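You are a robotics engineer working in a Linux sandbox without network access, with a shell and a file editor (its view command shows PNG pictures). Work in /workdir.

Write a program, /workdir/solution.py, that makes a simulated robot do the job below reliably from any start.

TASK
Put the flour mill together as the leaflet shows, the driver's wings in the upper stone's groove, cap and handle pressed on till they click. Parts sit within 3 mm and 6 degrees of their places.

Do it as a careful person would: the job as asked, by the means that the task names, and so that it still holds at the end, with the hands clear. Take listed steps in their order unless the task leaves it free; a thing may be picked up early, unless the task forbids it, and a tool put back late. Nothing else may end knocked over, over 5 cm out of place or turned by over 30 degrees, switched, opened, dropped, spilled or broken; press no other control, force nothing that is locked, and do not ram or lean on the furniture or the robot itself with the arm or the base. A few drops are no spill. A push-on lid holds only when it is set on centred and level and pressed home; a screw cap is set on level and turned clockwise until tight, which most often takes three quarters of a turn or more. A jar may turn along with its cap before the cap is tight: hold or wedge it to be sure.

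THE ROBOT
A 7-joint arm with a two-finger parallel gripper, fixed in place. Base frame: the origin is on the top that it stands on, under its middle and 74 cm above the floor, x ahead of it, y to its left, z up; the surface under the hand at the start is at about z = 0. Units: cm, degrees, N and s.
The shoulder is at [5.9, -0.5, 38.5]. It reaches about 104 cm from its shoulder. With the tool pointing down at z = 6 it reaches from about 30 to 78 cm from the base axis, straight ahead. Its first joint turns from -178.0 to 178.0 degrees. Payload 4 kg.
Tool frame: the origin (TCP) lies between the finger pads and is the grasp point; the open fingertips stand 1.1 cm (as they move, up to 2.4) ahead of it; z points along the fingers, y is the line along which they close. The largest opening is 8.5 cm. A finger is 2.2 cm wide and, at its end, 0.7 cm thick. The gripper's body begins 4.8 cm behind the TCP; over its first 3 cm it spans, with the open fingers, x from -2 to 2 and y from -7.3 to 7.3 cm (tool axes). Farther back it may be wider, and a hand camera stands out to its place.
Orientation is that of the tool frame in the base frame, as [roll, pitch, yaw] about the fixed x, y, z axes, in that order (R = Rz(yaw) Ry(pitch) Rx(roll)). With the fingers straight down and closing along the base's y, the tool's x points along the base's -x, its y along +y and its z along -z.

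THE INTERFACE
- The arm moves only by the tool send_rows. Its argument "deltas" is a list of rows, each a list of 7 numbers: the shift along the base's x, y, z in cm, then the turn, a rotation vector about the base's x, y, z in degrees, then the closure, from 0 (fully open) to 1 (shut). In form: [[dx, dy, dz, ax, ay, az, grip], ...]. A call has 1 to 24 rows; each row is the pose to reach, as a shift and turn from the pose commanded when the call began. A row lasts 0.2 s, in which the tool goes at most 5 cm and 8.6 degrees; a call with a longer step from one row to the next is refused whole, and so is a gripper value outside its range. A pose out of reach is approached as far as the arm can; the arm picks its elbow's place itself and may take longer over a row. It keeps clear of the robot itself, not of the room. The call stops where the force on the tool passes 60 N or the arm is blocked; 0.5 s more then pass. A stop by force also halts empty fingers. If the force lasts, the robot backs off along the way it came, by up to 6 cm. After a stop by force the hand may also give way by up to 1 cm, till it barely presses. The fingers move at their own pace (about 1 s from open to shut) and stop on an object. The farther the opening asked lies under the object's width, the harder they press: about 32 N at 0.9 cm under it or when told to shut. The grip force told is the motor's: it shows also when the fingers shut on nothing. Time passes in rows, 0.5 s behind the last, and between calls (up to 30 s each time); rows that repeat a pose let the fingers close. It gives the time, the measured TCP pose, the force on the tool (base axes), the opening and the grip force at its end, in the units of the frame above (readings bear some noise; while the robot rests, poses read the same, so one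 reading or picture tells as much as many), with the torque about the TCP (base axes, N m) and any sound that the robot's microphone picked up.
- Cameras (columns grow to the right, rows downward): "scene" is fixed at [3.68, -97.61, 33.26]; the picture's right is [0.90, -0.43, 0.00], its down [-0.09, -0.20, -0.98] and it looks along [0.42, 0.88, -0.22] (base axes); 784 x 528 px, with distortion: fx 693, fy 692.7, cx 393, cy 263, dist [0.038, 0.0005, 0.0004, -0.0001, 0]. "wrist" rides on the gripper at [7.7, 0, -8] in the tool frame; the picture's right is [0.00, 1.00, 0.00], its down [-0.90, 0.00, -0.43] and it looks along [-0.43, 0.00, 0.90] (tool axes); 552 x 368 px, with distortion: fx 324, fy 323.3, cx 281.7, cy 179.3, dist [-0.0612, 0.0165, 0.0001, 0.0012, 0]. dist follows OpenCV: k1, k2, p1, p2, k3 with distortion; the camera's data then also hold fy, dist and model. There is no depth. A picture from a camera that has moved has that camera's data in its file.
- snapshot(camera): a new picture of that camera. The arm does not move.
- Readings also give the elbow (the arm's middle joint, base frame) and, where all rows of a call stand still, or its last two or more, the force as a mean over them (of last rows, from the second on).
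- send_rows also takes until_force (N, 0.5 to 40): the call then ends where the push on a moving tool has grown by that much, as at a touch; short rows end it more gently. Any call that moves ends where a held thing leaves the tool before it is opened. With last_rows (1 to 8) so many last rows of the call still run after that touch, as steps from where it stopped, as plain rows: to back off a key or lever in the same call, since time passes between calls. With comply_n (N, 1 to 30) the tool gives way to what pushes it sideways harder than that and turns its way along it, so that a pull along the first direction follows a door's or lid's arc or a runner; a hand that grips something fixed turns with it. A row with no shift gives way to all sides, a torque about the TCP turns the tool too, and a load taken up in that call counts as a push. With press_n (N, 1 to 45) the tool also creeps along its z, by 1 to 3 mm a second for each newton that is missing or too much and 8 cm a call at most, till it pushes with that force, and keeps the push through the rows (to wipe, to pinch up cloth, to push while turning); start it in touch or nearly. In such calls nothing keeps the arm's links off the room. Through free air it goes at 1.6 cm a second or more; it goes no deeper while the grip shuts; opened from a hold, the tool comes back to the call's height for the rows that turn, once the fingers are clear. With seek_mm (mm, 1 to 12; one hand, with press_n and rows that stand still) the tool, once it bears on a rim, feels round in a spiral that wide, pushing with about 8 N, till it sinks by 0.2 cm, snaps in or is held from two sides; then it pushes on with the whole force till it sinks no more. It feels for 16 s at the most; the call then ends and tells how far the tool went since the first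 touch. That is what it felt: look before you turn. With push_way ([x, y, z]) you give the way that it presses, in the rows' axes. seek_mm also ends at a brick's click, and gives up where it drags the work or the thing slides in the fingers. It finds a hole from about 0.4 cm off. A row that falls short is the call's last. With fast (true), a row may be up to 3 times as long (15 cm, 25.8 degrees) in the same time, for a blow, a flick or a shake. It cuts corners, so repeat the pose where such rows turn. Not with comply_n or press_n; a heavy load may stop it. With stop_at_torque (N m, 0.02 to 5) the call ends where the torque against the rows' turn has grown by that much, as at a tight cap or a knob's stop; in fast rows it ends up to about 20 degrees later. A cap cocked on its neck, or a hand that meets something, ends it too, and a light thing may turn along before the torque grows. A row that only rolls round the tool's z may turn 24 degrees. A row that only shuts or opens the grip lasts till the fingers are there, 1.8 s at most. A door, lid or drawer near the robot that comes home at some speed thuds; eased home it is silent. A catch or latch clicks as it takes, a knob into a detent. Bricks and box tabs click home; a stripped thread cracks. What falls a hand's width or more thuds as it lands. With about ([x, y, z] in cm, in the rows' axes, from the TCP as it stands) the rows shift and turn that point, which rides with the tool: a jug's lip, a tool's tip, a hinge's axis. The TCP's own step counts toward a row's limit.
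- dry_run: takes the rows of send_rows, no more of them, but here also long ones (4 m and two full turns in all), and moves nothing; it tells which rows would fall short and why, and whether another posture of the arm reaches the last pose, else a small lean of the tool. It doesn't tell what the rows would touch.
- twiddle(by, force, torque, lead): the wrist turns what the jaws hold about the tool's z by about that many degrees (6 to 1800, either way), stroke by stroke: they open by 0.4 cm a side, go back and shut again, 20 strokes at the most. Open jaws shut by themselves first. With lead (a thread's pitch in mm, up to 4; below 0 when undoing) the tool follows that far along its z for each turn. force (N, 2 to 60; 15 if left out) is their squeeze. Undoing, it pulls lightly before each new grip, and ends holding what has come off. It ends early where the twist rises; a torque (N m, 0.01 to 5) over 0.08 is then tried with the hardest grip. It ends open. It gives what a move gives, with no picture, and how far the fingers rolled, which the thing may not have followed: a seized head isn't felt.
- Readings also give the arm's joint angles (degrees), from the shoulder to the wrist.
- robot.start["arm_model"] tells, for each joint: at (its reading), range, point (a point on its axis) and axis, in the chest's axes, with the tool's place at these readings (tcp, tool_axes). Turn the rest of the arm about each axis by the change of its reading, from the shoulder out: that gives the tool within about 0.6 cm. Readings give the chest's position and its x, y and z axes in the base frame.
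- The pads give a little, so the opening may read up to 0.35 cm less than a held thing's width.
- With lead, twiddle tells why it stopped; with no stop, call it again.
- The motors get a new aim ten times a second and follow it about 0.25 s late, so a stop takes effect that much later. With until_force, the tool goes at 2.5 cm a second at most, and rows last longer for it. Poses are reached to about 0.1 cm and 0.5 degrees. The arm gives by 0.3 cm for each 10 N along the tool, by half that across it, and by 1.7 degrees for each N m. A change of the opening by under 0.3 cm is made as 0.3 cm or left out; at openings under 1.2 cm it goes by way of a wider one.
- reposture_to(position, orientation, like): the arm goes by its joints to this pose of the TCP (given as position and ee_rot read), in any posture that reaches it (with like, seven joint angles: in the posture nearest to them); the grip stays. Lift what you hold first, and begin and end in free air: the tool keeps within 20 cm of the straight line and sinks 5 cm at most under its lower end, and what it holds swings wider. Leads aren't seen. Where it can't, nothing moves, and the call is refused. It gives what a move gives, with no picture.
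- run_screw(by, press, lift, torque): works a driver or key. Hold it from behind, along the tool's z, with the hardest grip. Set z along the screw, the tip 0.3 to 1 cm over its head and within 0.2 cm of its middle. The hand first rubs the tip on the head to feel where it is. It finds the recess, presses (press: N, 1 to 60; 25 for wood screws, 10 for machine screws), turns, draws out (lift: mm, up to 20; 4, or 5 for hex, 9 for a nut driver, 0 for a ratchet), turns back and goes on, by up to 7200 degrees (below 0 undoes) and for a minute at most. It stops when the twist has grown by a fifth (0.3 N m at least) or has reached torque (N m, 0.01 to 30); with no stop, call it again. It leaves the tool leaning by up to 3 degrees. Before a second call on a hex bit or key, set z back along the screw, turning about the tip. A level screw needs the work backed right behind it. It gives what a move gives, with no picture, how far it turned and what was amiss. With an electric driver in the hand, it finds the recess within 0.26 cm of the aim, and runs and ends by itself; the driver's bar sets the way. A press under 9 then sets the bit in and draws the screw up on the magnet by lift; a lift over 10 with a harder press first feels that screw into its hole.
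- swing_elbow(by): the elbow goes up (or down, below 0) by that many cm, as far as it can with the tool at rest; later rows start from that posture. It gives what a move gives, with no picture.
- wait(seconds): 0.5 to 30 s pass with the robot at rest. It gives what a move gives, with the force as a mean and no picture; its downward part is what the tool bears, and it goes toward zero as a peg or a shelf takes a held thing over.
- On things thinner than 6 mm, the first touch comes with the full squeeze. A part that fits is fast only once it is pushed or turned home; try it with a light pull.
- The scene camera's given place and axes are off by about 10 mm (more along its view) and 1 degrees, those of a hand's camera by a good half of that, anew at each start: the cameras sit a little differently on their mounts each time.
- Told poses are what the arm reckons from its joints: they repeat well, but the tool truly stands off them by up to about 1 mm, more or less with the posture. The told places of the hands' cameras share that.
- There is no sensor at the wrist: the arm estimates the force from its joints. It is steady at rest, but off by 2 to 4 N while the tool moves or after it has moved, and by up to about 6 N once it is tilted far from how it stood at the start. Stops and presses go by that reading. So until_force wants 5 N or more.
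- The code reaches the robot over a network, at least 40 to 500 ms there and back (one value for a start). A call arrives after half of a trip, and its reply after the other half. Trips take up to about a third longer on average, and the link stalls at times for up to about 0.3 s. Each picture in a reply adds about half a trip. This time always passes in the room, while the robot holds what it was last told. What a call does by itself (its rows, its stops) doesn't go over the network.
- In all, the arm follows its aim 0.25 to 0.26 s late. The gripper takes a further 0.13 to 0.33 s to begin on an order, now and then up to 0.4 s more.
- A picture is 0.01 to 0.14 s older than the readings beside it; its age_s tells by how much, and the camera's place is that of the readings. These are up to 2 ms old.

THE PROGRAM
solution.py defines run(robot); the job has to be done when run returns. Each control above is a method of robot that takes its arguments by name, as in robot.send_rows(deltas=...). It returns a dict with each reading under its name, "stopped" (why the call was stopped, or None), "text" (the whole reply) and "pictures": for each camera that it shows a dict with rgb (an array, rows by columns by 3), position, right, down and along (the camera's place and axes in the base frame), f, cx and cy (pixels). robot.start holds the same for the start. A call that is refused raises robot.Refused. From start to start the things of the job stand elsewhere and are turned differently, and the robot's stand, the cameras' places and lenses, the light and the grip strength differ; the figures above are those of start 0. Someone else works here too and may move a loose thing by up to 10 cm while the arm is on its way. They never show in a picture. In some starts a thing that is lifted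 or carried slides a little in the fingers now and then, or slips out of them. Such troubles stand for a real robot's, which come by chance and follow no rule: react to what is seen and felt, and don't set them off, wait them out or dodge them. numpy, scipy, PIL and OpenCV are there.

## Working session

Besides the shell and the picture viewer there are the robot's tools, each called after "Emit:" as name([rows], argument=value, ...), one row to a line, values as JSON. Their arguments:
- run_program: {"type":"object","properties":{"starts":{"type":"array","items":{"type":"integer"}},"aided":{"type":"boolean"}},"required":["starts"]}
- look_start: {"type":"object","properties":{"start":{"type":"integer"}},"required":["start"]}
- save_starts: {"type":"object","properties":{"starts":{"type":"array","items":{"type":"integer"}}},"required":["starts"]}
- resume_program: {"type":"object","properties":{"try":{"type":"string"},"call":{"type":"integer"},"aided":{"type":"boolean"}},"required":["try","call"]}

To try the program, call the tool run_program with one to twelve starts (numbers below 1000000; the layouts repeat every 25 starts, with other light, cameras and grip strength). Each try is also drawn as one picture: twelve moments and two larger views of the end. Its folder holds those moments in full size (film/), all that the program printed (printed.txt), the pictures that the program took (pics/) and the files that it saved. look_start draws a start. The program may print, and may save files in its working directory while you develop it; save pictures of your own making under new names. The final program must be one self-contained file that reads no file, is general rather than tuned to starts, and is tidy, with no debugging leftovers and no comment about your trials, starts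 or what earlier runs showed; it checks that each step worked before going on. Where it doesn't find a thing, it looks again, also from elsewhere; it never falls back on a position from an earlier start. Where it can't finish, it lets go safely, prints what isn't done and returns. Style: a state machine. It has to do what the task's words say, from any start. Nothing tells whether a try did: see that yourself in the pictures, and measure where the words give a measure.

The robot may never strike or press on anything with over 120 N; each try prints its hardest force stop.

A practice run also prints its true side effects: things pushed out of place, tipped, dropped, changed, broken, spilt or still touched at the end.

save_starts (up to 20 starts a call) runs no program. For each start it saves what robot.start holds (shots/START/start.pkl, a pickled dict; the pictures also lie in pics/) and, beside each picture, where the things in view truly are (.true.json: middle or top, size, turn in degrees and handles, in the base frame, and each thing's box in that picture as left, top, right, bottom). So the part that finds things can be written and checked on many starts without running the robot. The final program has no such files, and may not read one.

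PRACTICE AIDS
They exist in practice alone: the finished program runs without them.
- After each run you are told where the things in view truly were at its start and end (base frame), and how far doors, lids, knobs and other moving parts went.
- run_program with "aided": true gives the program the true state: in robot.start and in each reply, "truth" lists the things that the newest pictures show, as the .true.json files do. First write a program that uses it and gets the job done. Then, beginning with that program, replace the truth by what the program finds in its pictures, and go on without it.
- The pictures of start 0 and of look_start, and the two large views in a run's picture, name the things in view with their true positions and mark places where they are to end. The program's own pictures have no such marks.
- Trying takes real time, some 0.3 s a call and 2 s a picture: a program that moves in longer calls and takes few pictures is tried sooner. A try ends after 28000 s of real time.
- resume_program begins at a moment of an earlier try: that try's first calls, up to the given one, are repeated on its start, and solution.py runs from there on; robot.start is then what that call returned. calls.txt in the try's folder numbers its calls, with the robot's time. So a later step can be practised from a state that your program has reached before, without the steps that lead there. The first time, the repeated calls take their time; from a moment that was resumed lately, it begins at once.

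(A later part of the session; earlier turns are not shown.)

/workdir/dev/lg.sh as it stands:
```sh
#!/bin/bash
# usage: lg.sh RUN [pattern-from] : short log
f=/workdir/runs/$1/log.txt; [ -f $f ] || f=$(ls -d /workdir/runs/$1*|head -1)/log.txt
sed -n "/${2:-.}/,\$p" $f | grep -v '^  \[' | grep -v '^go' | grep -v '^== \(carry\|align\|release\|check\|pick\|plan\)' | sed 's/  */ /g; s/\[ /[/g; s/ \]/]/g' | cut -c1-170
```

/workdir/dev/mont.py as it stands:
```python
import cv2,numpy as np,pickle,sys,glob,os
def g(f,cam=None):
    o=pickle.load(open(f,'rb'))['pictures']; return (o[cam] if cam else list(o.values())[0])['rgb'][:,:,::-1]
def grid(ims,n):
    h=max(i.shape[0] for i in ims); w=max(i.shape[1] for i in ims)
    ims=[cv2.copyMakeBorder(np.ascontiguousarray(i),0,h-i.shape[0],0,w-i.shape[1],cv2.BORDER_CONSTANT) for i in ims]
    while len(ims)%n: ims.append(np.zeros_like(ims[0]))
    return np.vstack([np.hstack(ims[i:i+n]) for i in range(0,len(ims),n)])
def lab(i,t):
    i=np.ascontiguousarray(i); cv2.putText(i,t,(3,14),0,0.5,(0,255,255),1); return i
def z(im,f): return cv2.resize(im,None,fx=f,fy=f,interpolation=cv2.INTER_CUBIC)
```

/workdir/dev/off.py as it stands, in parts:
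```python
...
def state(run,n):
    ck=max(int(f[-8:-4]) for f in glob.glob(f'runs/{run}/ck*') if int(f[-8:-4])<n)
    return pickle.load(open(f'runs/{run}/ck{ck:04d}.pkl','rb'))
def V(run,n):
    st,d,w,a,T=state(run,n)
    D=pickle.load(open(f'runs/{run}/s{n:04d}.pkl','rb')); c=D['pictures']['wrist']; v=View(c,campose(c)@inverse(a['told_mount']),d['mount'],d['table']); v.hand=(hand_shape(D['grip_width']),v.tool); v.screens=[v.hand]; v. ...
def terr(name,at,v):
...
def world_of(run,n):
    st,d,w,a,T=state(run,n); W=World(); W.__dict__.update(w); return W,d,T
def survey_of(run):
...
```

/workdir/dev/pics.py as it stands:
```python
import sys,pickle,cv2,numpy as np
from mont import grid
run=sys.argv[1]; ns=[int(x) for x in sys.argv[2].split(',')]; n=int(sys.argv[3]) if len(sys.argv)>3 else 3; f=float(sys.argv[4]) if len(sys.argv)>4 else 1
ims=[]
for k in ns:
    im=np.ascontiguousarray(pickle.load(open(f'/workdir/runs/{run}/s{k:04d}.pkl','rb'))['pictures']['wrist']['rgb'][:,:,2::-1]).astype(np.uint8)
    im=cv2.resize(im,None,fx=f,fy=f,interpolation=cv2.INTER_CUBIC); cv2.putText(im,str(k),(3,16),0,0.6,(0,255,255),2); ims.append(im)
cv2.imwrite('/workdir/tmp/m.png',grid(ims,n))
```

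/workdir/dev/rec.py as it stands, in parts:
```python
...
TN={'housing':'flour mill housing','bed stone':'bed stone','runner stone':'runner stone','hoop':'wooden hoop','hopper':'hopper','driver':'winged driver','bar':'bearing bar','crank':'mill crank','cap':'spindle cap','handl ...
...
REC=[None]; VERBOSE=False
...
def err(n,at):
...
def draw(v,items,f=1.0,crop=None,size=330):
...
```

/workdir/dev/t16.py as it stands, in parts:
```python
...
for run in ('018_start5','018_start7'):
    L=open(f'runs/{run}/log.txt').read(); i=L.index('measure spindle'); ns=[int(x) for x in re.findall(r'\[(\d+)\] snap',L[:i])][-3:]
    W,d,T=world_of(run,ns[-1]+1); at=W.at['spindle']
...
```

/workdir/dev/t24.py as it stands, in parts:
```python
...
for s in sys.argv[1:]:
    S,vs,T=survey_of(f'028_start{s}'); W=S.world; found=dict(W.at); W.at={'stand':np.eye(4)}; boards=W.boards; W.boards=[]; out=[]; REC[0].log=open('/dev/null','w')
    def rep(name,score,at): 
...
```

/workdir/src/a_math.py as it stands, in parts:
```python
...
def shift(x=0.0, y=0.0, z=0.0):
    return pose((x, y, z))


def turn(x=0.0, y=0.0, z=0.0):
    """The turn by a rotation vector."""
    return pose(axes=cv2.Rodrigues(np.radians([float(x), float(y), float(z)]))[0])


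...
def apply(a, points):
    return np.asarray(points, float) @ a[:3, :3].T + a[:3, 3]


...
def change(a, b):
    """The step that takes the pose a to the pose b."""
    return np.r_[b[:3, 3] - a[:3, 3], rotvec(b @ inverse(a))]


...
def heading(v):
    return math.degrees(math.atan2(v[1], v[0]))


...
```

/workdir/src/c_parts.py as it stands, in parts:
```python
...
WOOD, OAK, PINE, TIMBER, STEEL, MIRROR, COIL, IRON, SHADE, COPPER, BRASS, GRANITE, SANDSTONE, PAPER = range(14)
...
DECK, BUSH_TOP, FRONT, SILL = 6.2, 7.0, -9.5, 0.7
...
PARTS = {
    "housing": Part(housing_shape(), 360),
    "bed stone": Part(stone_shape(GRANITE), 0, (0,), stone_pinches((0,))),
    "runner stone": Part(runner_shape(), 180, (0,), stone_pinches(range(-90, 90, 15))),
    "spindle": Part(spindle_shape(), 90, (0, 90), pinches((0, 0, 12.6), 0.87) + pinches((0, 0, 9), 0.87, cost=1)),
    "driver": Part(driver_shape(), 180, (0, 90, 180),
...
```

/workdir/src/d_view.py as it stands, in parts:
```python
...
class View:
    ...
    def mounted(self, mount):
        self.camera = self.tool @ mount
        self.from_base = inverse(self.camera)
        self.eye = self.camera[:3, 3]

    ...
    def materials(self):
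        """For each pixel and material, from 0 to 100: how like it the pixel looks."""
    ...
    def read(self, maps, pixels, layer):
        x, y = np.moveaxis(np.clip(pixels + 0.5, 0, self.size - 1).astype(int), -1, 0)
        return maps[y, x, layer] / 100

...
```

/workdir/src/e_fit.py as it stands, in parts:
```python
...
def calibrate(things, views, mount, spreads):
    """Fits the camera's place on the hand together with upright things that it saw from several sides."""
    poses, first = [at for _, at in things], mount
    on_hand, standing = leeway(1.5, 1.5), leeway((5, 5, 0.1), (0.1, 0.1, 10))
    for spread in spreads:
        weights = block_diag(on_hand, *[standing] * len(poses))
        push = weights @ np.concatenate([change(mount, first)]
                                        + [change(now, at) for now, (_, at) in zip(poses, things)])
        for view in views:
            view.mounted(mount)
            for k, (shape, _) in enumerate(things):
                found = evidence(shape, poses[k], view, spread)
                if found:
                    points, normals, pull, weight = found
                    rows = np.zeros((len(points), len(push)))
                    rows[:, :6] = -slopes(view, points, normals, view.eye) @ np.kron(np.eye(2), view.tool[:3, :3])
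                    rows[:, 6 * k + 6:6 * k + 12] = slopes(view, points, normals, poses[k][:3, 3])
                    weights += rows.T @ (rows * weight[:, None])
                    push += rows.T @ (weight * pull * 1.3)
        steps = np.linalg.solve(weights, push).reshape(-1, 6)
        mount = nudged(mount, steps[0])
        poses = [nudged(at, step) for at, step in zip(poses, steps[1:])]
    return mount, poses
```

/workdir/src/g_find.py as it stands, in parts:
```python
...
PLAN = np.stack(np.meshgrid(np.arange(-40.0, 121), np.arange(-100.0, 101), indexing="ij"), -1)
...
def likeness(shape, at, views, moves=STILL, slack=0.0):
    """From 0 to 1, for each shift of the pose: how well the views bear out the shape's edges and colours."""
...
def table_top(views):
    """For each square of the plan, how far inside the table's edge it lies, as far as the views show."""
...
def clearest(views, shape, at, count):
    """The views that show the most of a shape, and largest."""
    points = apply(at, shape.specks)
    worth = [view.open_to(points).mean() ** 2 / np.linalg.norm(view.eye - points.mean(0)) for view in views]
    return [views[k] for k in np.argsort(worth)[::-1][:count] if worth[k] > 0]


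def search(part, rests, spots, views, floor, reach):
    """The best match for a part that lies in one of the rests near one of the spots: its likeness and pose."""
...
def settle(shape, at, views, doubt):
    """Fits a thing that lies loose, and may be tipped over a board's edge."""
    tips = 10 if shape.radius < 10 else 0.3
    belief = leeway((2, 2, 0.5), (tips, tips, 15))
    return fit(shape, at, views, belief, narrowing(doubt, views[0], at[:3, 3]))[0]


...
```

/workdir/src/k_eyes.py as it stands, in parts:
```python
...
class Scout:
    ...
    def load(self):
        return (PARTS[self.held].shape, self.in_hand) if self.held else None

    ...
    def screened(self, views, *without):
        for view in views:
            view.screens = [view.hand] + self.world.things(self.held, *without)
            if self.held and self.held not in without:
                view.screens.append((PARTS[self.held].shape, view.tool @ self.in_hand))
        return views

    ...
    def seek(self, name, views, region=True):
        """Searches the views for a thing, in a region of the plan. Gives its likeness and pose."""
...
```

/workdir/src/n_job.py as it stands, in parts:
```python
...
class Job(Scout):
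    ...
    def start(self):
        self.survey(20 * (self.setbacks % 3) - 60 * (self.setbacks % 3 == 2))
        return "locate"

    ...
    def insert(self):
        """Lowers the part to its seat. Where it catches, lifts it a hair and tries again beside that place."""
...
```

```bash
cd /workdir && grep '^seek\|^mount' runs/029_start3/log.txt | head -4 | cut -c1-170; grep '^seek\|^mount' runs/028_start3/log.txt | head -3 | cut -c1-170; grep -h '^mount' runs/02[89]*/log.txt | sed 's/at \[[^]]*\]//' | cut -c1-120; for s in 1 2 6 7 8 9; do grep -B1 'out of reach' runs/029_start$s/log.txt | sed 's/F=.*w=/w=/; s/out of reach,approached as far as the arm can//' | cut -c1-230 | head -4; done
```

```text
seek leaflet 0.61 at [ 33.37 -16.69  14.14] yaw 136.2 tilt 0.2 ERR [0.27 0.71 0.84] y0.2 t0 ***
seek housing 0.48 at [56.02  7.33  4.47] yaw 135.2 tilt 0.1 ERR [0.32 1.13 0.97] y0.2 t0 ***
mount [-0.73  0.47  1.67 -0.44  0.77 -0.47] [0.6] at [55.78  6.14  2.9 ] yaw 135.4 tilt 0.3 ERR [ 0.08 -0.06 -0.6 ] y0.4 t0 ***
seek board 0.43 at [35.6  21.65 -0.29] yaw 137.1 tilt 0.1 ERR [0.4  0.05 0.  ] y-0.9 t0
seek leaflet 0.61 at [ 33.36 -16.66  14.18] yaw 136.2 tilt 0.2 ERR [0.26 0.74 0.88] y0.2 t0 ***
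seek housing 0.5 at [55.8   7.2   4.57] yaw 135.0 tilt 0.0 ERR [0.1  1.   1.07] y0.0 t0 ***
mount [-0.53  0.53  0.93 -0.43  0.12 -0.15] [0.64] at [55.78  6.17  3.79] yaw 135.0 tilt 0.1 ERR [ 0.08 -0.03  0.29] y0.0 t0
mount [-0.67  0.17  0.81 -0.05  0.22 -0.03] [0.64]  yaw 39.1 tilt 0.1 ERR [-0.04 -0.    0.05] y0.1 t0
mount [-0.12  0.08  0.05 -0.35  0.82 -0.62] [0.65]  yaw 40.4 tilt 0.1 ERR [ 0.01 -0.07  0.29] y0.4 t0
mount [-0.29  0.13 -0.31  0.22  0.32  0.63] [0.67]  yaw 42.8 tilt 0.1 ERR [ 0.03  0.04 -0.19] y-1.2 t0
mount [-0.43  0.02  1.04 -0.28 -0.09 -0.02] [0.64]  yaw 45.4 tilt 0.1 ERR [ 0.05 -0.05  0.11] y0.4 t0
mount [ 0.32  0.06 -0.14 -0.64 -0.4   0.  ] [0.68]  yaw 133.5 tilt 0.1 ERR [-0.11  0.02  0.04] y0.5 t0
mount [-0.77 -0.07  1.4  -0.15 -0.16 -0.55] [0.62]  yaw 49.5 tilt 0.0 ERR [ 0.08 -0.05  0.1 ] y0.5 t0
mount [-0.53  0.53  0.93 -0.43  0.12 -0.15] [0.64]  yaw 135.0 tilt 0.1 ERR [ 0.08 -0.03  0.29] y0.0 t0
mount [-0.32  0.09 -0.15 -0.22  0.45  0.2 ] [0.64]  yaw 132.0 tilt 0.0 ERR [ 0.03  0.07 -0.07] y0.0 t0
mount [-0.23  0.14  1.18  0.51 -0.54 -0.26] [0.64]  yaw 136.8 tilt 0.1 ERR [-0.12  0.13  0.18] y-0.2 t0
mount [-0.4  -0.76  0.67 -0.29 -0.03 -0.67] [0.65]  yaw 135.3 tilt 0.2 ERR [ 0.04  0.04 -0.04] y0.3 t0
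mount [-0.42  0.43 -0.17 -0.13  0.28  0.08] [0.65]  yaw 137.5 tilt 0.0 ERR [0.11 0.08 0.17] y0.5 t0
mount [-0.08 -0.03 -0.77 -0.51  0.64 -0.46] [0.64]  yaw 138.2 tilt 0.1 ERR [0.18 0.01 0.13] y0.2 t0
mount [-0.66  0.19  0.82  0.06  0.22 -0.26] [0.63]  yaw 39.4 tilt 0.0 ERR [-0.03  0.    0.02] y0.4 t0
mount [-0.1   0.33  0.06 -0.13  0.74  0.08] [0.65]  yaw 39.7 tilt 0.1 ERR [-0.   -0.05  0.3 ] y-0.3 t0
mount [-0.27 -0.2  -0.28 -0.    0.19 -0.37] [0.65]  yaw 43.7 tilt 0.1 ERR [ 0.04  0.05 -0.19] y-0.3 t0
mount [-0.44  0.09  1.04 -0.25 -0.07  0.31] [0.64]  yaw 45.1 tilt 0.1 ERR [ 0.04 -0.05  0.1 ] y0.1 t0
mount [-0.72 -0.08  1.46 -0.27 -0.27 -0.31] [0.64]  yaw 49.3 tilt 0.0 ERR [ 0.08 -0.06  0.07] y0.3 t0
mount [-0.73  0.47  1.67 -0.44  0.77 -0.47] [0.6]  yaw 135.4 tilt 0.3 ERR [ 0.08 -0.06 -0.6 ] y0.4 t0 ***
mount [-0.34 -0.01 -0.16 -0.23  0.47 -0.21] [0.64]  yaw 132.5 tilt 0.0 ERR [ 0.02  0.04 -0.07] y0.5 t0
mount [-0.23  0.12  1.18  0.5  -0.53 -0.37] [0.64]  yaw 136.9 tilt 0.1 ERR [-0.12  0.13  0.16] y-0.1 t0
mount [-0.35 -0.7   0.69 -0.21 -0.18 -0.54] [0.66]  yaw 135.2 tilt 0.0 ERR [ 0.02  0.05 -0.01] y0.2 t0
mount [-0.36  0.24  0.22  0.11  0.33 -0.19] [0.66]  yaw 130.5 tilt 0.2 ERR [ 0.   -0.06  0.14] y-0.5 t0
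mount [-0.43  0.41 -0.17 -0.18  0.29  0.12] [0.65]  yaw 137.5 tilt 0.2 ERR [0.12 0.09 0.17] y0.5 t0
mount [-0.01  0.03 -0.68 -0.49  0.53 -0.19] [0.65]  yaw 137.9 tilt 0.1 ERR [0.17 0.03 0.06] y-0.1 t0
  [611]  13x[-0.52,0.19,-0.04,-2.06,-13.11,-19.37,0.0] p=[22.27,6.55,12.73] w=8.52 q=[98,58,65,143,-49,36,-122]  
  [612] swing_elbow by=10.87 p=[22.26,6.52,12.73] w=8.52 q=[81,44,36,142,-7,22,-172]  [': row 1']
--
  [692]  8x[-0.42,-1.15,-0.11,7.23,-4.46,6.87,0.0] p=[20.7,3.3,12.16] w=8.52 q=[-58,54,-49,143,44,26,138]  ['stops so far: 4']
  [495]  17x[-1.85,-0.03,-0.08,1.99,-25.94,48.92,0.0] p=[24.25,-7.59,13.76] w=8.52 q=[-89,50,-49,137,27,29,147]  
  [496] swing_elbow by=6.19 p=[24.17,-7.59,13.74] w=8.52 q=[-82,45,-38,137,9,26,167]  [': row 1']
  [171]  24x[-3.15,-4.26,-0.57,12.66,-18.88,74.27,0.0] p=[40.37,15.28,12.76] w=8.52 q=[-15,42,-33,131,55,3,98]  
  [172] swing_elbow by=2.33 p=[40.37,15.29,12.75] w=8.52 q=[-15,42,-33,131,55,3,98]  [': row 1']
  [228]  24x[-3.1,2.08,0.0,15.87,-40.88,-68.92,0.0] p=[24.44,33.36,13.1] w=8.52 q=[110,46,42,122,-8,22,-133]  ['the forearm leant on something,up to 49 N','hardest press of base,trunk or arm so far: 49 N']
  [229]  10x[-3.1,-4.09,0.0,11.06,-9.57,-14.58,0.0] p=[22.49,31.62,12.98] w=8.52 q=[114,45,36,128,16,17,-171]  [": row 4 (row 4: the arm would meet the robot's body; short by 0.7 cm and 3.0 degrees)",'the forearm leant on somethin
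--
  [240]  4x[0.0,0.0,8.44,0.0,-0.0,-0.0,0.0] p=[25.03,32.89,19.0] w=8.52 q=[57,40,-18,100,24,63,-62]  ['hardest press of base,trunk or arm so far: 49 N']
  [84]  24x[-3.21,-0.4,-0.38,10.91,-19.85,-74.07,0.0] p=[37.74,25.01,10.52] w=8.53 q=[77,45,34,128,-73,5,-80]  
  [85] swing_elbow by=2.26 p=[37.72,25.01,10.51] w=8.53 q=[77,45,34,128,-73,5,-80]  [': row 1']
--
  [252]  4x[-0.17,-0.39,-0.08,1.61,-1.98,2.41,0.0] p=[35.54,8.78,14.62] w=8.53 q=[-54,56,-56,133,35,18,122]  
  [962]  1x[-0.0,-0.02,-0.0,0.11,-0.09,0.27,0.0] p=[26.75,29.78,13.09] w=8.51 q=[15,41,-32,134,55,2,99]  
  [963] swing_elbow by=2.29 p=[26.75,29.78,13.09] w=8.51 q=[15,41,-32,134,55,2,99]  [': row 1']
```

```bash
cd /workdir && grep -h 'leant\|hardest' runs/02[89]*/log.txt | grep -o "'[^']*leant[^']*'" | sort | uniq -c; grep -l leant runs/02[89]*/log.txt; grep -B3 -m1 leant runs/029_start7/log.txt | cut -c1-200; grep -h -o "\['[a-z][^0-9']*" runs/029*/log.txt | sort | uniq -c | sort -rn | head -20; grep -B3 -A3 -m1 'stops so far' runs/029_start1/log.txt | cut -c1-220; python - <<'EOF'
import pickle,numpy as np
d=pickle.load(open('/workdir/shots/0/start.pkl','rb'))
for j in d['arm_model']['joints'] if isinstance(d['arm_model'],dict) and 'joints' in d['arm_model'] else d['arm_model']: print(j)
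EOF
```

```text
      2 'the forearm leant on something,up to 19 N'
      2 'the forearm leant on something,up to 49 N'
      1 'the forearm leant on something,up to 77 N'
runs/029_start7/log.txt
runs/029_start9/log.txt
  [226] snap
go [  63.22   33.05    9.99  -31.53  -11.43 -141.64] over 12.99 3
  [227]  1x[-0.0,-0.0,2.17,0.0,0.0,0.0,0.0] p=[26.99,31.55,13.06] F=[-0.9,0.0,0.9] w=8.52 q=[68,44,17,104,-15,49,-30]  
  [228]  24x[-3.1,2.08,0.0,15.87,-40.88,-68.92,0.0] p=[24.44,33.36,13.1] F=[-1.2,2.1,0.4] w=8.52 q=[110,46,42,122,-8,22,-133]  ['the forearm leant on something,up to 49 N','hardest press of base,trunk
   1129 ['mean force: [
    970 ['mean force: [-
    296 ['hardest press of base,trunk or arm so far: 
     42 ['stops so far: 
     15 ['heard: thud
      7 ['out of reach,approached as far as the arm can: row 
      3 ['the forearm leant on something,up to 
      2 ['stopped in row 
  [674] snap
seek crank 0.38 at [19.73  8.6   1.09] yaw 28.1 tilt 89.9 ERR [-70.17   7.4    0.09] y-16.9 t-0 ***
go [ 27.12  20.27  12.9   -1.29  14.94 -70.07] over 12.9 1
  [675]  21x[-35.57,-40.2,-15.85,-19.39,22.96,-31.06,0.0] p=[42.79,24.75,19.1] F=[2.0,-0.2,-0.2] w=8.55 q=[17,32,-20,111,14,31,-81] stopped in row 15: the arm was blocked (hand on something outside); the commanded pose i
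!! setback locate stopped on the way: stopped in row 15: the arm was blocked (hand on something outside); the commanded pose is now the measured one
== recover crank
  [time] 20:56:27 cpu 302 sim 1665 send_rows 1187 wait 113 snapshot 101 swing_elbow 28
at
range
point
axis
slides
tcp
tool_axes
```

```bash
cd /workdir && ls runs/029_start7/film | head -20; python - <<'EOF'
import cv2,sys
sys.path.insert(0,'/workdir/dev')
from mont import grid
ims=[cv2.imread(f'/workdir/shots/{s}/pics/000_scene.png') for s in (7,0,3,1)]
cv2.imwrite('/workdir/tmp/m.png',grid([cv2.resize(i,None,fx=0.8,fy=0.8,interpolation=cv2.INTER_AREA) for i in ims],2))
EOF
```

```text
00_0s.png
01_35s.png
02_74s.png
03_131s.png
04_219s.png
05_308s.png
06_480s.png
07_670s.png
08_888s.png
09_1039s.png
10_1224s.png
11_1416s.png
```

View /workdir/tmp/m.png

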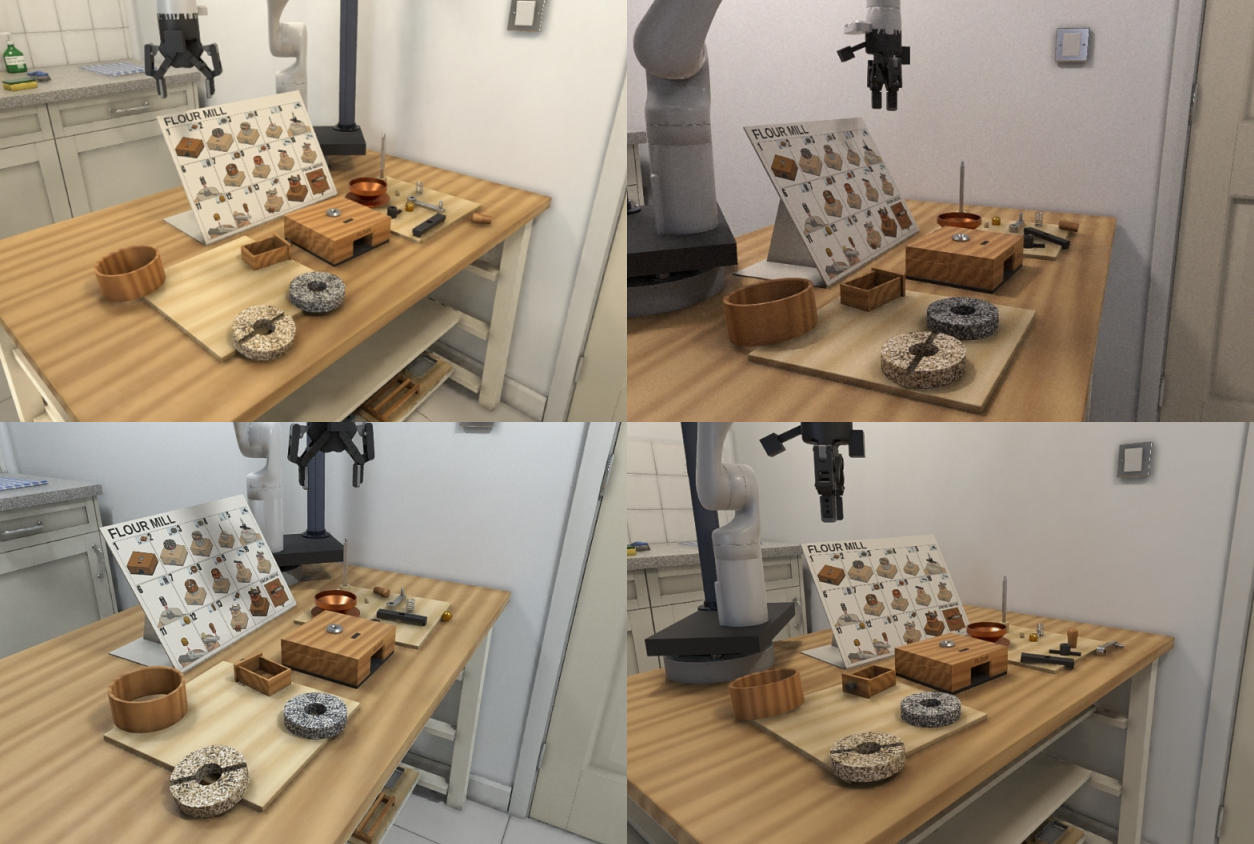

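```bash
cd /workdir && grep -B3 -A1 leant runs/029_start9/log.txt | sed 's/F=.*w=/w=/' | cut -c1-190; grep '^seek leaflet' runs/02[89]_start1/log.txt | cut -c1-150; grep -B7 'the arm was blocked' runs/029_start1/log.txt | sed 's/F=.*w=/w=/' | cut -c1-150 | head -12; cat > dev/t25.py <<'EOF'
exec(open('/workdir/dev/off.py').read())
W,d,T=world_of('029_start1',675); print(list(W.at)); print(W.at['leaflet'].round(2))
EOF
python dev/t25.py; python dev/pics.py 029_start1 674,682,686,7,10,13 3 0.8 2>&1 | tail -1; ls runs/029_start1/s06[6-9]*; ls runs/029_start1/s00[0-2]*
```

```text
  [time] 21:20:55 cpu 326 sim 2537 send_rows 2405 wait 219 snapshot 149 swing_elbow 31
go [ 52.89  52.52   9.09 -23.19  -1.61 -90.31] over 9.09 1
  [1068]  24x[-0.55,0.36,-0.56,1.07,-9.12,-81.62,0.0] p=[38.64,41.27,10.05] w=8.51 q=[66,51,16,90,-6,39,52]  
  [1069]  24x[-0.84,0.55,-0.86,23.22,-24.19,-121.4,0.0] p=[38.66,41.91,10.18] w=8.51 q=[92,63,52,90,-35,46,-55] stopped in row 24: the arm was blocked (forearm on something outside); the com
!! setback pick stopped on the way: stopped in row 24: the arm was blocked (forearm on something outside); the commanded pose is now the measured one
runs/028_start1/log.txt:seek leaflet 0.63 at [36.5  15.32 13.96] yaw 40.4 tilt 0.5 ERR [-0.8  -0.08  0.66] y-0.6 t1 ***
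runs/028_start1/log.txt:seek leaflet 0.76 at [37.52 15.14 13.61] yaw 40.6 tilt 0.4 ERR [ 0.22 -0.26  0.31] y-0.4 t0
runs/029_start1/log.txt:seek leaflet 0.62 at [36.49 15.31 13.94] yaw 40.4 tilt 0.6 ERR [-0.81 -0.09  0.64] y-0.6 t1 ***
runs/029_start1/log.txt:seek leaflet 0.59 at [ -3.48 -53.73  13.12] yaw 134.0 tilt 0.0 ERR [-40.78 -69.13  -0.18] y93.0 t0 ***
  [671] snap
go [ 42.67  72.9   28.75   1.46 -14.93 -54.43] over 28.75 1
  [672]  13x[23.76,24.38,0.26,10.13,-11.06,11.34,0.0] p=[59.52,49.55,28.74] w=8.52 q=[34,56,-24,44,21,68,-62]  
  [673] wait seconds=0.5 p=[59.52,49.5,28.78] w=8.52 q=[34,56,-24,44,21,68,-63]  ['mean force: [0.09,-0.38,-0.73]']
  [674] snap
seek crank 0.38 at [19.73  8.6   1.09] yaw 28.1 tilt 89.9 ERR [-70.17   7.4    0.09] y-16.9 t-0 ***
go [ 27.12  20.27  12.9   -1.29  14.94 -70.07] over 12.9 1
  [675]  21x[-35.57,-40.2,-15.85,-19.39,22.96,-31.06,0.0] p=[42.79,24.75,19.1] w=8.55 q=[17,32,-20,111,14,31,-81] stopped in row 15: the arm was block
!! setback locate stopped on the way: stopped in row 15: the arm was blocked (hand on something outside); the commanded pose is now the measured one
== recover crank
  [time] 20:56:27 cpu 302 sim 1665 send_rows 1187 wait 113 snapshot 101 swing_elbow 28
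  [676]  3x[0.0,0.0,0.0,0.0,0.0,0.0,0.0] p=[42.82,24.78,19.17] w=8.52 q=[17,32,-20,112,14,30,-81]  ['mean force: [3.05,0.82,-0.02]','stops so far: 1']
['stand', 'leaflet', 'housing', 'socket', 'peg', 'spindle', 'hopper', 'bed stone', 'runner stone', 'bar', 'driver', 'cap', 'drawer', 'hoop', 'spring', 'handle']
[[ -0.69  -0.72   0.    -3.49]
 [  0.72  -0.69   0.   -53.73]
 [  0.     0.     1.    -0.16]
 [  0.     0.     0.     1.  ]]
FileNotFoundError: [Errno 2] No such file or directory: '/workdir/runs/029_start1/s0682.pkl'
runs/029_start1/s0662.pkl
runs/029_start1/s0665.pkl
runs/029_start1/s0668.pkl
runs/029_start1/s0671.pkl
runs/029_start1/s0674.pkl
runs/029_start1/s0685.pkl
runs/029_start1/s0690.pkl
runs/029_start1/s0695.pkl
runs/029_start1/s0698.pkl
runs/029_start1/s0007.pkl
runs/029_start1/s0010.pkl
runs/029_start1/s0013.pkl
runs/029_start1/s0016.pkl
runs/029_start1/s0019.pkl
runs/029_start1/s0022.pkl
runs/029_start1/s0025.pkl
```

```bash
cd /workdir && cat > dev/t26.py <<'EOF'
exec(open('/workdir/dev/off.py').read())
for run in sys.argv[1:]:
    S,vs,T=survey_of(run); W=S.world; found=dict(W.at); W.at={'stand':np.eye(4)}; boards=W.boards; W.boards=[]; out=[]; REC[0].log=open('/dev/null','w')
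    told=state(run,99999)[3]['told_mount']
    for v in vs: v.mounted(told)
    W.table=table_top(vs[:6])
    sc,at=S.seek('housing',vs[:6]); W.at['housing']=at; out.append(f'h{sc:.2f}')
    sc,lf=S.seek('leaflet',vs[:6],np.linalg.norm(PLAN-at[:2,3],axis=2)<45); W.at['leaflet']=lf; out.append(f'l{sc:.2f} {np.linalg.norm(lf[:2,3]-T[TN["leaflet"]]["centre"][:2]):.1f}')
    part=PARTS['housing']; views=S.screened(vs[6:13],'housing'); centre=apply(at,(0,-1.25,DECK)); mount=told
    for rnd in range(2):
        _,at=search(part,part.rests,[centre[:2]],views,W.floor,2.5)
        at=shift(*at[:2,3])@turn(z=heading(at[:3,0]))
        mount,(at,)=calibrate([(part.shape,at)],views,mount,np.geomspace(10,1,20))
        for v in vs: v.mounted(mount)
        out.append(f"{change(told,mount).round(2)} {likeness(part.shape,at,views)[0]:.3f} {err('housing',at).split('ERR')[1]}")
    W.at['housing']=at; W.boards=boards; zs=[]
    for n in ('hopper','bed stone','driver','drawer'):
        if n in found:
            a=found[n]; sh=PARTS[n].shape; near=clearest(S.screened(vs,n),sh,a,5); a=settle(sh,a,near,0.6); zs.append(apply(a,sh.middle)-T[TN[n]]['centre'])
    print(run[2:].replace('_start','/'),' '.join(out).replace('  ',' '),np.mean(zs,0).round(2))
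EOF
sed -i 's/leeway((5, 5, 0.1), (0.1, 0.1, 10))/leeway((5, 5, 0.02), (0.1, 0.1, 10))/' src/e_fit.py
(python dev/t26.py 029_start{0,1,2,3,4,5} 028_start3 & python dev/t26.py 029_start{6,7,8,9,10,11} 028_start12; wait)
```

```text
9/6 h0.62 l0.71 0.3 [-0.36 -0.71 0.66 -0.23 -0.15 -0.57] 0.655 [0.02 0.05 0.01] y0.2 t0 [-0.36 -0.73 0.66 -0.22 -0.15 -0.68] 0.656 [0.02 0.05 0.01] y0.3 t0 [0.07 0.07 0.02]
9/7 h0.59 l0.70 0.3 [-0.35 0.21 0.34 0.13 0.32 -0.4 ] 0.661 [ 0.01 -0.07 0.01] y-0.2 t0 [-0.36 0.2  0.34 0.15 0.33 -0.47] 0.660 [ 0.01 -0.07 0.01] y-0.2 t0 [-0.   -0.03  0.03]
9/8 h0.55 l0.70 0.6 [-0.36 0.42 0.01 -0.14 0.18 0.04] 0.649 [0.14 0.09 0.01] y0.5 t0 [-0.36 0.43 0.  -0.13 0.19 0.08] 0.649 [0.14 0.09 0.01] y0.5 t0 [0.07 0.07 0.04]
9/9 h0.56 l0.68 0.7 [ 0.01 0.03 -0.62 -0.47 0.5 -0.26] 0.645 [0.18 0.03 0.01] y-0.0 t0 [-0.  0.01 -0.63 -0.49 0.52 -0.31] 0.645 [0.18 0.03 0.01] y0.0 t0 [ 0.11  0.08 -0.04]
9/10 h0.65 l0.70 0.1 [-0.28 -0.22 -0.46 -0.05 0.18 -0.35] 0.657 [0.  0.06 0.01] y-0.3 t0 [-0.28 -0.24 -0.47 -0.05 0.19 -0.42] 0.658 [0.  0.07 0.01] y-0.2 t0 [-0.03 -0.    0.05]
9/11 h0.53 l0.70 0.1 [-0.41 0.11 1.13 -0.26 -0.11 0.46] 0.636 [ 0.04 -0.05 0.01] y-0.1 t0 [-0.41 0.12 1.13 -0.28 -0.11 0.53] 0.636 [ 0.04 -0.05 0.01] y-0.1 t0 [ 0.1   0.06 -0.04]
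8/12 h0.60 l0.68 0.5 [ 0.32 0.03 -0.11 -0.67 -0.39 -0.06] 0.684 [-0.1  0.02 0.01] y0.6 t0 [ 0.32 0.02 -0.11 -0.69 -0.4 -0.07] 0.684 [-0.1  0.02 0.01] y0.6 t0 [-0.07 -0.05 -0.  ]
9/0 h0.56 l0.68 0.2 [-0.66 0.19 0.83 0.06 0.22 -0.25] 0.626 [-0.03 0.  0.01] y0.4 t0 [-0.67 0.18 0.83 0.08 0.23 -0.31] 0.626 [-0.03 0.  0.01] y0.5 t0 [-0.01  0.03  0.05]
9/1 h0.48 l0.62 0.9 [-0.02 0.19 0.33 -0.31 0.66 -0.15] 0.650 [ 0.01 -0.07 0.01] y-0.1 t0 [-0.02 0.19 0.33 -0.32 0.66 -0.16] 0.650 [ 0.01 -0.07 0.01] y-0.0 t0 [ 0.03 -0.07  0.06]
9/2 h0.52 l0.57 0.2 [-0.71 -0.12 1.52 -0.34 -0.29 -0.33] 0.636 [ 0.08 -0.06 0.01] y0.3 t0 [-0.7 -0.13 1.52 -0.33 -0.29 -0.4 ] 0.635 [ 0.08 -0.06 0.01] y0.4 t0 [ 0.12 -0.02  0.04]
9/3 h0.48 l0.61 0.7 [-0.52 0.63 1.15 -0.26 0.21 -0.05] 0.649 [ 0.08 -0.02 0.02] y-0.1 t0 [-0.52 0.63 1.15 -0.26 0.21 -0.04] 0.649 [ 0.08 -0.02 0.02] y-0.1 t0 [ 0.05 -0.04 -0.12]
9/4 h0.60 l0.70 0.3 [-0.36 -0.  -0.24 -0.21 0.49 -0.18] 0.637 [0.02 0.04 0.01] y0.4 t0 [-0.36 -0.01 -0.24 -0.21 0.5 -0.22] 0.637 [0.02 0.04 0.01] y0.5 t0 [0.05 0.01 0.02]
9/5 h0.58 l0.68 0.1 [-0.18 0.17 1.33 0.56 -0.6 -0.25] 0.639 [-0.12 0.13 0.01] y-0.2 t0 [-0.18 0.17 1.33 0.58 -0.6 -0.32] 0.638 [-0.12 0.13 0.01] y-0.1 t0 [-0.08  0.13  0.01]
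8/3 h0.48 l0.61 0.7 [-0.48 0.63 1.19 -0.2  0.05 -0.16] 0.639 [ 0.09 -0.02 0.01] y0.0 t0 [-0.48 0.63 1.2 -0.2  0.05 -0.17] 0.639 [ 0.09 -0.02 0.01] y0.1 t0 [ 0.05 -0.06  0.  ]
```

```bash
cd /workdir && dev/lg.sh 029_start9 'measure spindle' | sed '/measure driver/,$d' | awk '/descend/{n++; if(n>4&&n%8) next} {print}' | head -50 | cut -c1-150; dev/lg.sh 029_start11 'measure cap' | sed '/measure handle/,$d' | cut -c1-150
```

```text
measure spindle 0.37 at [23.03 25.13 8.81] yaw -133.4 tilt 0.3 ERR [0.03 0.03 0.01] y1.6 t0
plan 0.0 [0.07 0. 13.02] 0.06 [55.98 30.39 14.03 -9.67 1.78 80.69] 2.87 0.06 [11.95 45.56 17.09 -5.82 8.08 36.02] 2.87 False
before pick [0.36] [0.02 -0.02 0.01 0. 0.09 -0.06]
gripped 0.93 0.87 [-0.02 0.06 -0.04]
held 0.33 [0.05 -0.02 -0.03 -0.06 -0.01 4.98] at [50.64 9.38 21.73] yaw 53.2 tilt 0.2 ERR [0.14 -0.02 1.43] y5.2 t0 ***
held 0.35 [-0. 0.01 0. 0.06 0.06 -4.04] at [50.49 9.35 19.79] yaw 44.0 tilt 0.4 ERR [0.09 -0.05 1.49] y1.0 t0 ***
held 0.38 [-0. 0.01 0.02 0.15 0.09 -3.] at [50.51 9.41 19.69] yaw 44.9 tilt 0.5 ERR [0.11 0.01 1.49] y-2.1 t0 ***
held 0.39 [0.01 0.01 -0. 0.08 -0.01 -0.01] at [50.55 9.41 19.8] yaw 47.7 tilt 0.2 ERR [0.05 0.01 1.5] y-2.3 t0 ***
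guide [0.31] [-0.06 0.04 0. 0. -0. -0.03] at [51.31 10.36 3.58] yaw 137.9 tilt 0.1 ERR [0.11 0.06 0.08] y-0.1 t0
== insert spindle
 descend False 1.36 [0. 0. 0. 0. 0. 0.] [-0.1 -1. 2.8] 0
held 0.31 [0. 0.01 -0.01 0.06 0.04 -0.01] at [50.5 9.5 13.24] yaw 48.2 tilt 0.2 ERR [0.1 0.1 1.44] y-1.8 t-1 ***
 descend False 1.37 [-0.09 0.08 0. 0. 0. 0.5] [0.2 0.3 1.1] 0
 descend False 1.35 [0.01 -0.17 -0. -0. -0. -1.] [-1.1 0.7 1.8] 0
 descend False 1.36 [0.13 0.16 0. 0. 0. 0.] [-0.4 -1.5 2.2] 0
 descend False 1.36 [-0.15 -0.28 -0. 0. 0. 3.5] [-1.7 -0.2 1.4] 0
held 0.29 [0.01 0.01 -0.01 0.1 0.06 -0.01] at [50.73 9.57 13.35] yaw 44.1 tilt 0.3 ERR [0.23 0.17 1.45] y-1.9 t-2 ***
 descend False 1.62 [-0.06 -0.46 -0. 0. 0. 0.] [-0.2 2. 0.2] 0
held 0.28 [-0. 0.02 -0.01 0.04 0.04 -2.99] at [50.68 9.68 13.83] yaw 49.9 tilt 0.4 ERR [0.18 0.18 1.53] y-5.1 t-2 ***
!! setback insert it does not go in
== recover spindle
held 0.31 [-0.01 -0.01 0.02 -0.01 -0.06 0.03] at [50.51 9.38 21.76] yaw 47.9 tilt 0.5 ERR [0.01 -0.02 1.56] y-5.1 t-1 ***
held 0.38 [0. -0. 0.01 -0.01 -0.13 4.01] at [50.54 9.38 19.78] yaw 52.0 tilt 0.1 ERR [0.04 -0.02 1.58] y-1.0 t-2 ***
held 0.43 [0.01 -0. 0.01 -0.02 -0.15 2.97] at [50.56 9.41 19.77] yaw 50.7 tilt 0.3 ERR [0.06 0.01 1.57] y1.7 t-2 ***
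held 0.42 [0.01 0. -0. -0.03 -0.1 0.97] at [50.49 9.46 19.79] yaw 48.8 tilt 0.3 ERR [0.09 -0.04 1.59] y2.8 t-2 ***
guide [0.31] [-0.07 -0.05 0.01 0. -0. -0.01] at [51.23 10.31 3.59] yaw 137.9 tilt 0.1 ERR [0.03 0.11 0.09] y-0.1 t0
== insert spindle
held 0.33 [0.01 0.02 -0.03 -0.03 -0.01 -4.] at [50.42 9.35 13.28] yaw 43.8 tilt 0.2 ERR [0.12 0.05 1.48] y-1.2 t0 ***
 descend False 1.41 [0.13 0.16 0. 0. 0. 0.] [-0.7 -1.7 1.3] 0
held 0.31 [0. 0.01 -0.02 0.11 0.13 -1.] at [50.67 9.52 13.3] yaw 43.1 tilt 0.3 ERR [0.27 0.12 1.5] y-1.9 t-1 ***
 descend False 1.6 [0.12 0.38 0. -0. -0. -5.] [0.5 -0.8 -0.2] 0
held 0.27 [-0.12 -0.16 -0.28 0.11 0.14 -1.] at [50.55 9.45 13.62] yaw 51.8 tilt 0.4 ERR [0.05 0.05 1.32] y-3.2 t-2 ***
held 0.32 [0.02 0.01 -0.02 -0.15 -0.17 -1.98] at [50.11 9.35 13.04] yaw 41.9 tilt 0.8 ERR [-0.09 -0.05 1.24] y-5.1 t-1 ***
 descend False 1.16 [0.01 -0.17 -0. -0. -0. -1.] [-1. 0.6 1.4] 0
!! setback insert it does not go in
== recover spindle
== put_back spindle
held 0.32 [-0.01 -0.02 -0. 0.23 -0.22 -1.96] at [22.95 25.12 12.11] yaw 135.1 tilt 0.2 ERR [0.05 0.02 1.41] y-6.9 t-1 ***
held 0.39 [-0.07 0.03 -1.23 -0.18 -0.01 -2.85] at [22.9 25.18 8.9] yaw 133.9 tilt 0.3 ERR [0. -0.02 0.1] y-10.1 t-1
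held 0.4 [-0. -0.01 -0. -0.05 -0.04 0.13] at [22.96 25.12 10.09] yaw 136.9 tilt 0.2 ERR [-0.04 0.02 0.09] y-10.1 t0
== insert spindle
== locate spindle
measure housing 0.47 at [51.28 10.24 3.57] yaw -42.1 tilt 0.0 ERR [0.08 0.04 0.07] y179.9 t0
measure spindle 0.42 at [23.04 25.15 8.84] yaw 148.3 tilt 0.2 ERR [0.04 0.05 0.04] y1.3 t0
plan 0.0 [0. 0. 13.02] 0.12 [55.86 30.39 14.06 0.12 0.18 -87.53] 2.87 0.0 [13.62 47.45 17.09 0. 0. 124.29] 2.87 False
before pick [0.28] [-0.03 0.02 0.01 0.09 -0.12 -0.02]
gripped 0.9 0.87 [0.07 -0.07 0.02]
held 0.3 [0.03 0.03 0.01 -0.07 0.14 -2.99] at [52.05 11.26 21.79] yaw -45.0 tilt 0.3 ERR [0.05 0.06 0.29] y-3.0 t0
held 0.35 [-0.01 -0.01 -0. -0.02 0.08 -2.95] at [52.1 11.11 19.77] yaw -45.1 tilt 0.3 ERR [0.1 0.11 0.27] y-6.1 t0
guide [0.38] [-0.06 0. 0. -0. 0. 0.04] at [51.22 10.24 3.57] yaw -42.0 tilt 0.0 ERR [0.02 0.04 0.07] y180.0 t0
measure cap 0.78 at [85.77 -1.61 1.1] yaw 6.7 tilt 0.0 ERR [0.07 0.09 0.1] y0.0 t0
plan 2.0 [0.6 0. 3.05] 0.35 [-0.9 79.31 3.15 -12.13 -15.9 -37.35] 4.18 0.3 [-13.42 46.28 21.34 13.7 -14.56 43.42] 4.18 False
before pick [0.67] [-0.03 -0.01 0. -0. -0.01 -0.]
gripped 2.21 2.18 [-0.01 0.03 -0.]
held 0.47 [-0.34 -0.18 -0.72 -0.31 0.06 0.01] at [51.44 -10.49 23.23] yaw -153.6 tilt 0.6 ERR [-0.26 -0.19 -0.67] y0.0 t1 ***
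held 0.62 [-0.02 0. -0.01 -0.5 0.66 0.04] at [51.72 -10.29 22.02] yaw -153.5 tilt 1.0 ERR [-0.28 -0.19 -0.68] y0.0 t-0 ***
guide [0.04] [0.03 0. -0. -0.02 0.11 -0.01] at [51.69 -10.39 11.83] yaw 41.4 tilt 0.9 ERR [0.09 0.01 0.03] y-1.6 t-0
== insert cap
 descend False 0.53 [0. 0. 0. 0. 0. 0.] [-2.9 -2.1 0.9] 0
== click cap
 touch -0.81 [-0.5 -1.5 4.4] 0
 press 9 -0.8 [-0.9 -2. 9.8] 0
 press 13 -0.8 [-0.8 -1.8 11.8] 0
 press 17 -0.83 [-1.7 -2. 17.2] 0
 press 21 -0.8 [-1.9 -2. 20.8] 0
 press 26 -0.8 [-2.1 -2.2 25.9] 0
 press 31 -0.82 [-3.1 -2. 31.2] 0
 press 38 -0.82 [-3.9 -1.9 36.5] 0
 press 45 -0.83 [-6.1 -1.4 44.1] 0
mill [0.4] at [52.47 -11.34 3.6] yaw 45.1 tilt 0.1 ERR [0.07 -0.04 0.1] y0.1 t0
spindle [0.03 -0.06 3.93 -0.04 0.88 -3.54] at [51.72 -10.39 11.83] yaw 41.5 tilt 0.9 ERR [0.22 0.01 0.03] y-2.5 t-0
check 0.2 [0.23 0.11] at [51.67 -10.24 19.19] yaw -153.5 tilt 0.2 ERR [-28.43 -20.14 17.09] y0.0 t-88 ***
!! setback check it is not on the mill
== recover cap
== locate cap
measure cap 0.13 at [50.99 -9.75 11.7] yaw -120.0 tilt 102.7 ERR [-29.11 -19.65 9.6] y0.0 t15 ***
seek cap 0.0 none
seek cap 0.75 at [80.17 9.99 2.21] yaw -36.5 tilt 87.4 ERR [0.07 0.09 0.11] y0.0 t-1
measure cap 0.75 at [80.14 9.99 2.21] yaw -37.4 tilt 89.1 ERR [0.04 0.09 0.11] y0.0 t1
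plan 3.2 [-1.93 0. 2.1] 1.44 [7.23 73.87 4.15 8.53 -18.57 46.64] 4.18 4.52 [-15.2 46.22 20.4 67.66 -17.83 -104.72] 4.18 False
before pick [0.58] [-0.01 -0.05 -0. -0.01 0.01 0.03]
gripped 2.21 2.18 [0. 0.04 -0.03]
held 0.46 [0.01 0. 0.05 0.2 -0.25 0.] at [51.82 -10.25 24.07] yaw 56.7 tilt 0.1 ERR [0.02 -0.05 0.07] y0.0 t-1
held 0.53 [0.02 0.03 0.01 0.11 -0.06 0.] at [51.86 -10.23 22.07] yaw 56.7 tilt 0.2 ERR [0.06 0.07 0.07] y0.0 t-1
guide [0.1] [-0.1 0.04 -0.02 -0.15 -0.35 0.07] at [51.67 -10.36 11.81] yaw 41.6 tilt 0.9 ERR [0.17 0.04 0.01] y-2.4 t-0
== insert cap
 descend False 0.18 [0. 0. 0. 0. 0. 0.] [-0.8 1.6 2.4] 0
== click cap
 touch 0.15 [-1. -1.7 2.3] 0
 press 9 0.12 [-0.7 -2.3 8.9] 0
 press 13 0.02 [-0.7 -2.2 11.1] 1
mill [0.41] at [52.46 -11.35 3.6] yaw 45.0 tilt 0.1 ERR [0.06 -0.05 0.1] y0.0 t0
spindle [0.03 -0.06 3.91 -0.39 0.72 -3.47] at [51.67 -10.37 11.81] yaw 41.5 tilt 0.9 ERR [0.07 0.03 0.01] y-2.5 t-0
check 0.69 [0.28 0.06] at [51.71 -10.21 19.34] yaw 56.3 tilt 0.8 ERR [0.01 0.09 0.04] y0.0 t-0
== locate cap
```

```bash
cd /workdir && for r in 029_start11 028_start2 029_start4; do awk '/^== (align|insert|click) cap/{p=1} /^== (locate|check)/{p=0} p&&/snap$/{s=$1} p&&/^held/{print FILENAME, s, $0}' runs/$r/log.txt | head -3 | sed 's/  */ /g' | cut -c6-150; done; cat > dev/t27.py <<'EOF'
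exec(open('/workdir/dev/off.py').read())
import re
ims=[]
for r in ('029_start11','028_start2','029_start4','029_start9'):
    L=open(f'runs/{r}/log.txt').read(); i=L.index('== align cap'); n=int(re.search(r'\[(\d+)\] snap',L[i:]).group(1)); v=V(r,n); st,d,w,a,T=state(r,n)
    at=v.tool@d['in_hand']; sh=PARTS['cap'].shape; ims.append(draw(v,[(sh,at)],crop=0,size=400)); ims.append(cv2.imread(f'runs/{r}/o{n:04d}_held_0.jpg'))
    m=v.materials[...,BRASS].astype(np.float32)*2.5; w=copy.copy(v); w.rgb=np.dstack([m]*3); ims.append(draw(w,[(sh,at)],crop=0,size=400))
cv2.imwrite('tmp/m.png',grid([cv2.resize(i,(300,300)) for i in ims],3))
EOF
python dev/t27.py
```

```text
029_start11/log.txt [551] held 0.47 [-0.34 -0.18 -0.72 -0.31 0.06 0.01] at [ 51.44 -10.49 23.23] yaw -153.6 tilt 0.6 ERR [-0.26 -0.19 -0.67] y0.0
029_start11/log.txt [554] held 0.62 [-0.02 0. -0.01 -0.5 0.66 0.04] at [ 51.72 -10.29 22.02] yaw -153.5 tilt 1.0 ERR [-0.28 -0.19 -0.68] y0.0 t-0
029_start11/log.txt [670] held 0.46 [ 0.01 0. 0.05 0.2 -0.25 0. ] at [ 51.82 -10.25 24.07] yaw 56.7 tilt 0.1 ERR [ 0.02 -0.05 0.07] y0.0 t-1
028_start2/log.txt [576] held 0.41 [-0.09 -0.09 0.05 -0.38 0.04 -0.01] at [ 52.95 -10.97 24.1 ] yaw 18.2 tilt 0.3 ERR [0.05 0.03 0.1 ] y0.0 t0
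028_start2/log.txt [579] held 0.55 [-0.37 -0.11 -0.76 -0.2 0.68 0.02] at [ 52.77 -10.95 21.31] yaw 18.3 tilt 0.6 ERR [-0.33 -0.15 -0.69] y0.0 t1 
028_start2/log.txt [582] held 0.58 [-0. -0. -0.01 -0.28 0.71 0.06] at [ 52.99 -10.91 21.98] yaw 18.3 tilt 1.0 ERR [-0.41 -0.11 -0.72] y0.0 t0 ***
029_start4/log.txt [697] held 0.59 [-0.06 0.1 0.06 -0.24 -0.25 0.29] at [46.95 26.09 5.46] yaw -55.2 tilt 90.3 ERR [ 0.05 -0.01 -0.04] y0.0 t1
029_start4/log.txt [700] held 0.66 [-0.13 0.13 -0.28 -0.33 -0.3 -0.08] at [46.82 26.11 3.14] yaw -51.9 tilt 90.8 ERR [-0.08 0.11 -0.36] y0.0 t2
029_start4/log.txt [703] held 0.69 [ 0.02 -0.02 0.05 -0.06 -0.06 0.01] at [47.02 25.93 3.39] yaw 122.8 tilt 89.9 ERR [-0.08 0.13 -0.31] y0.0 t2
```

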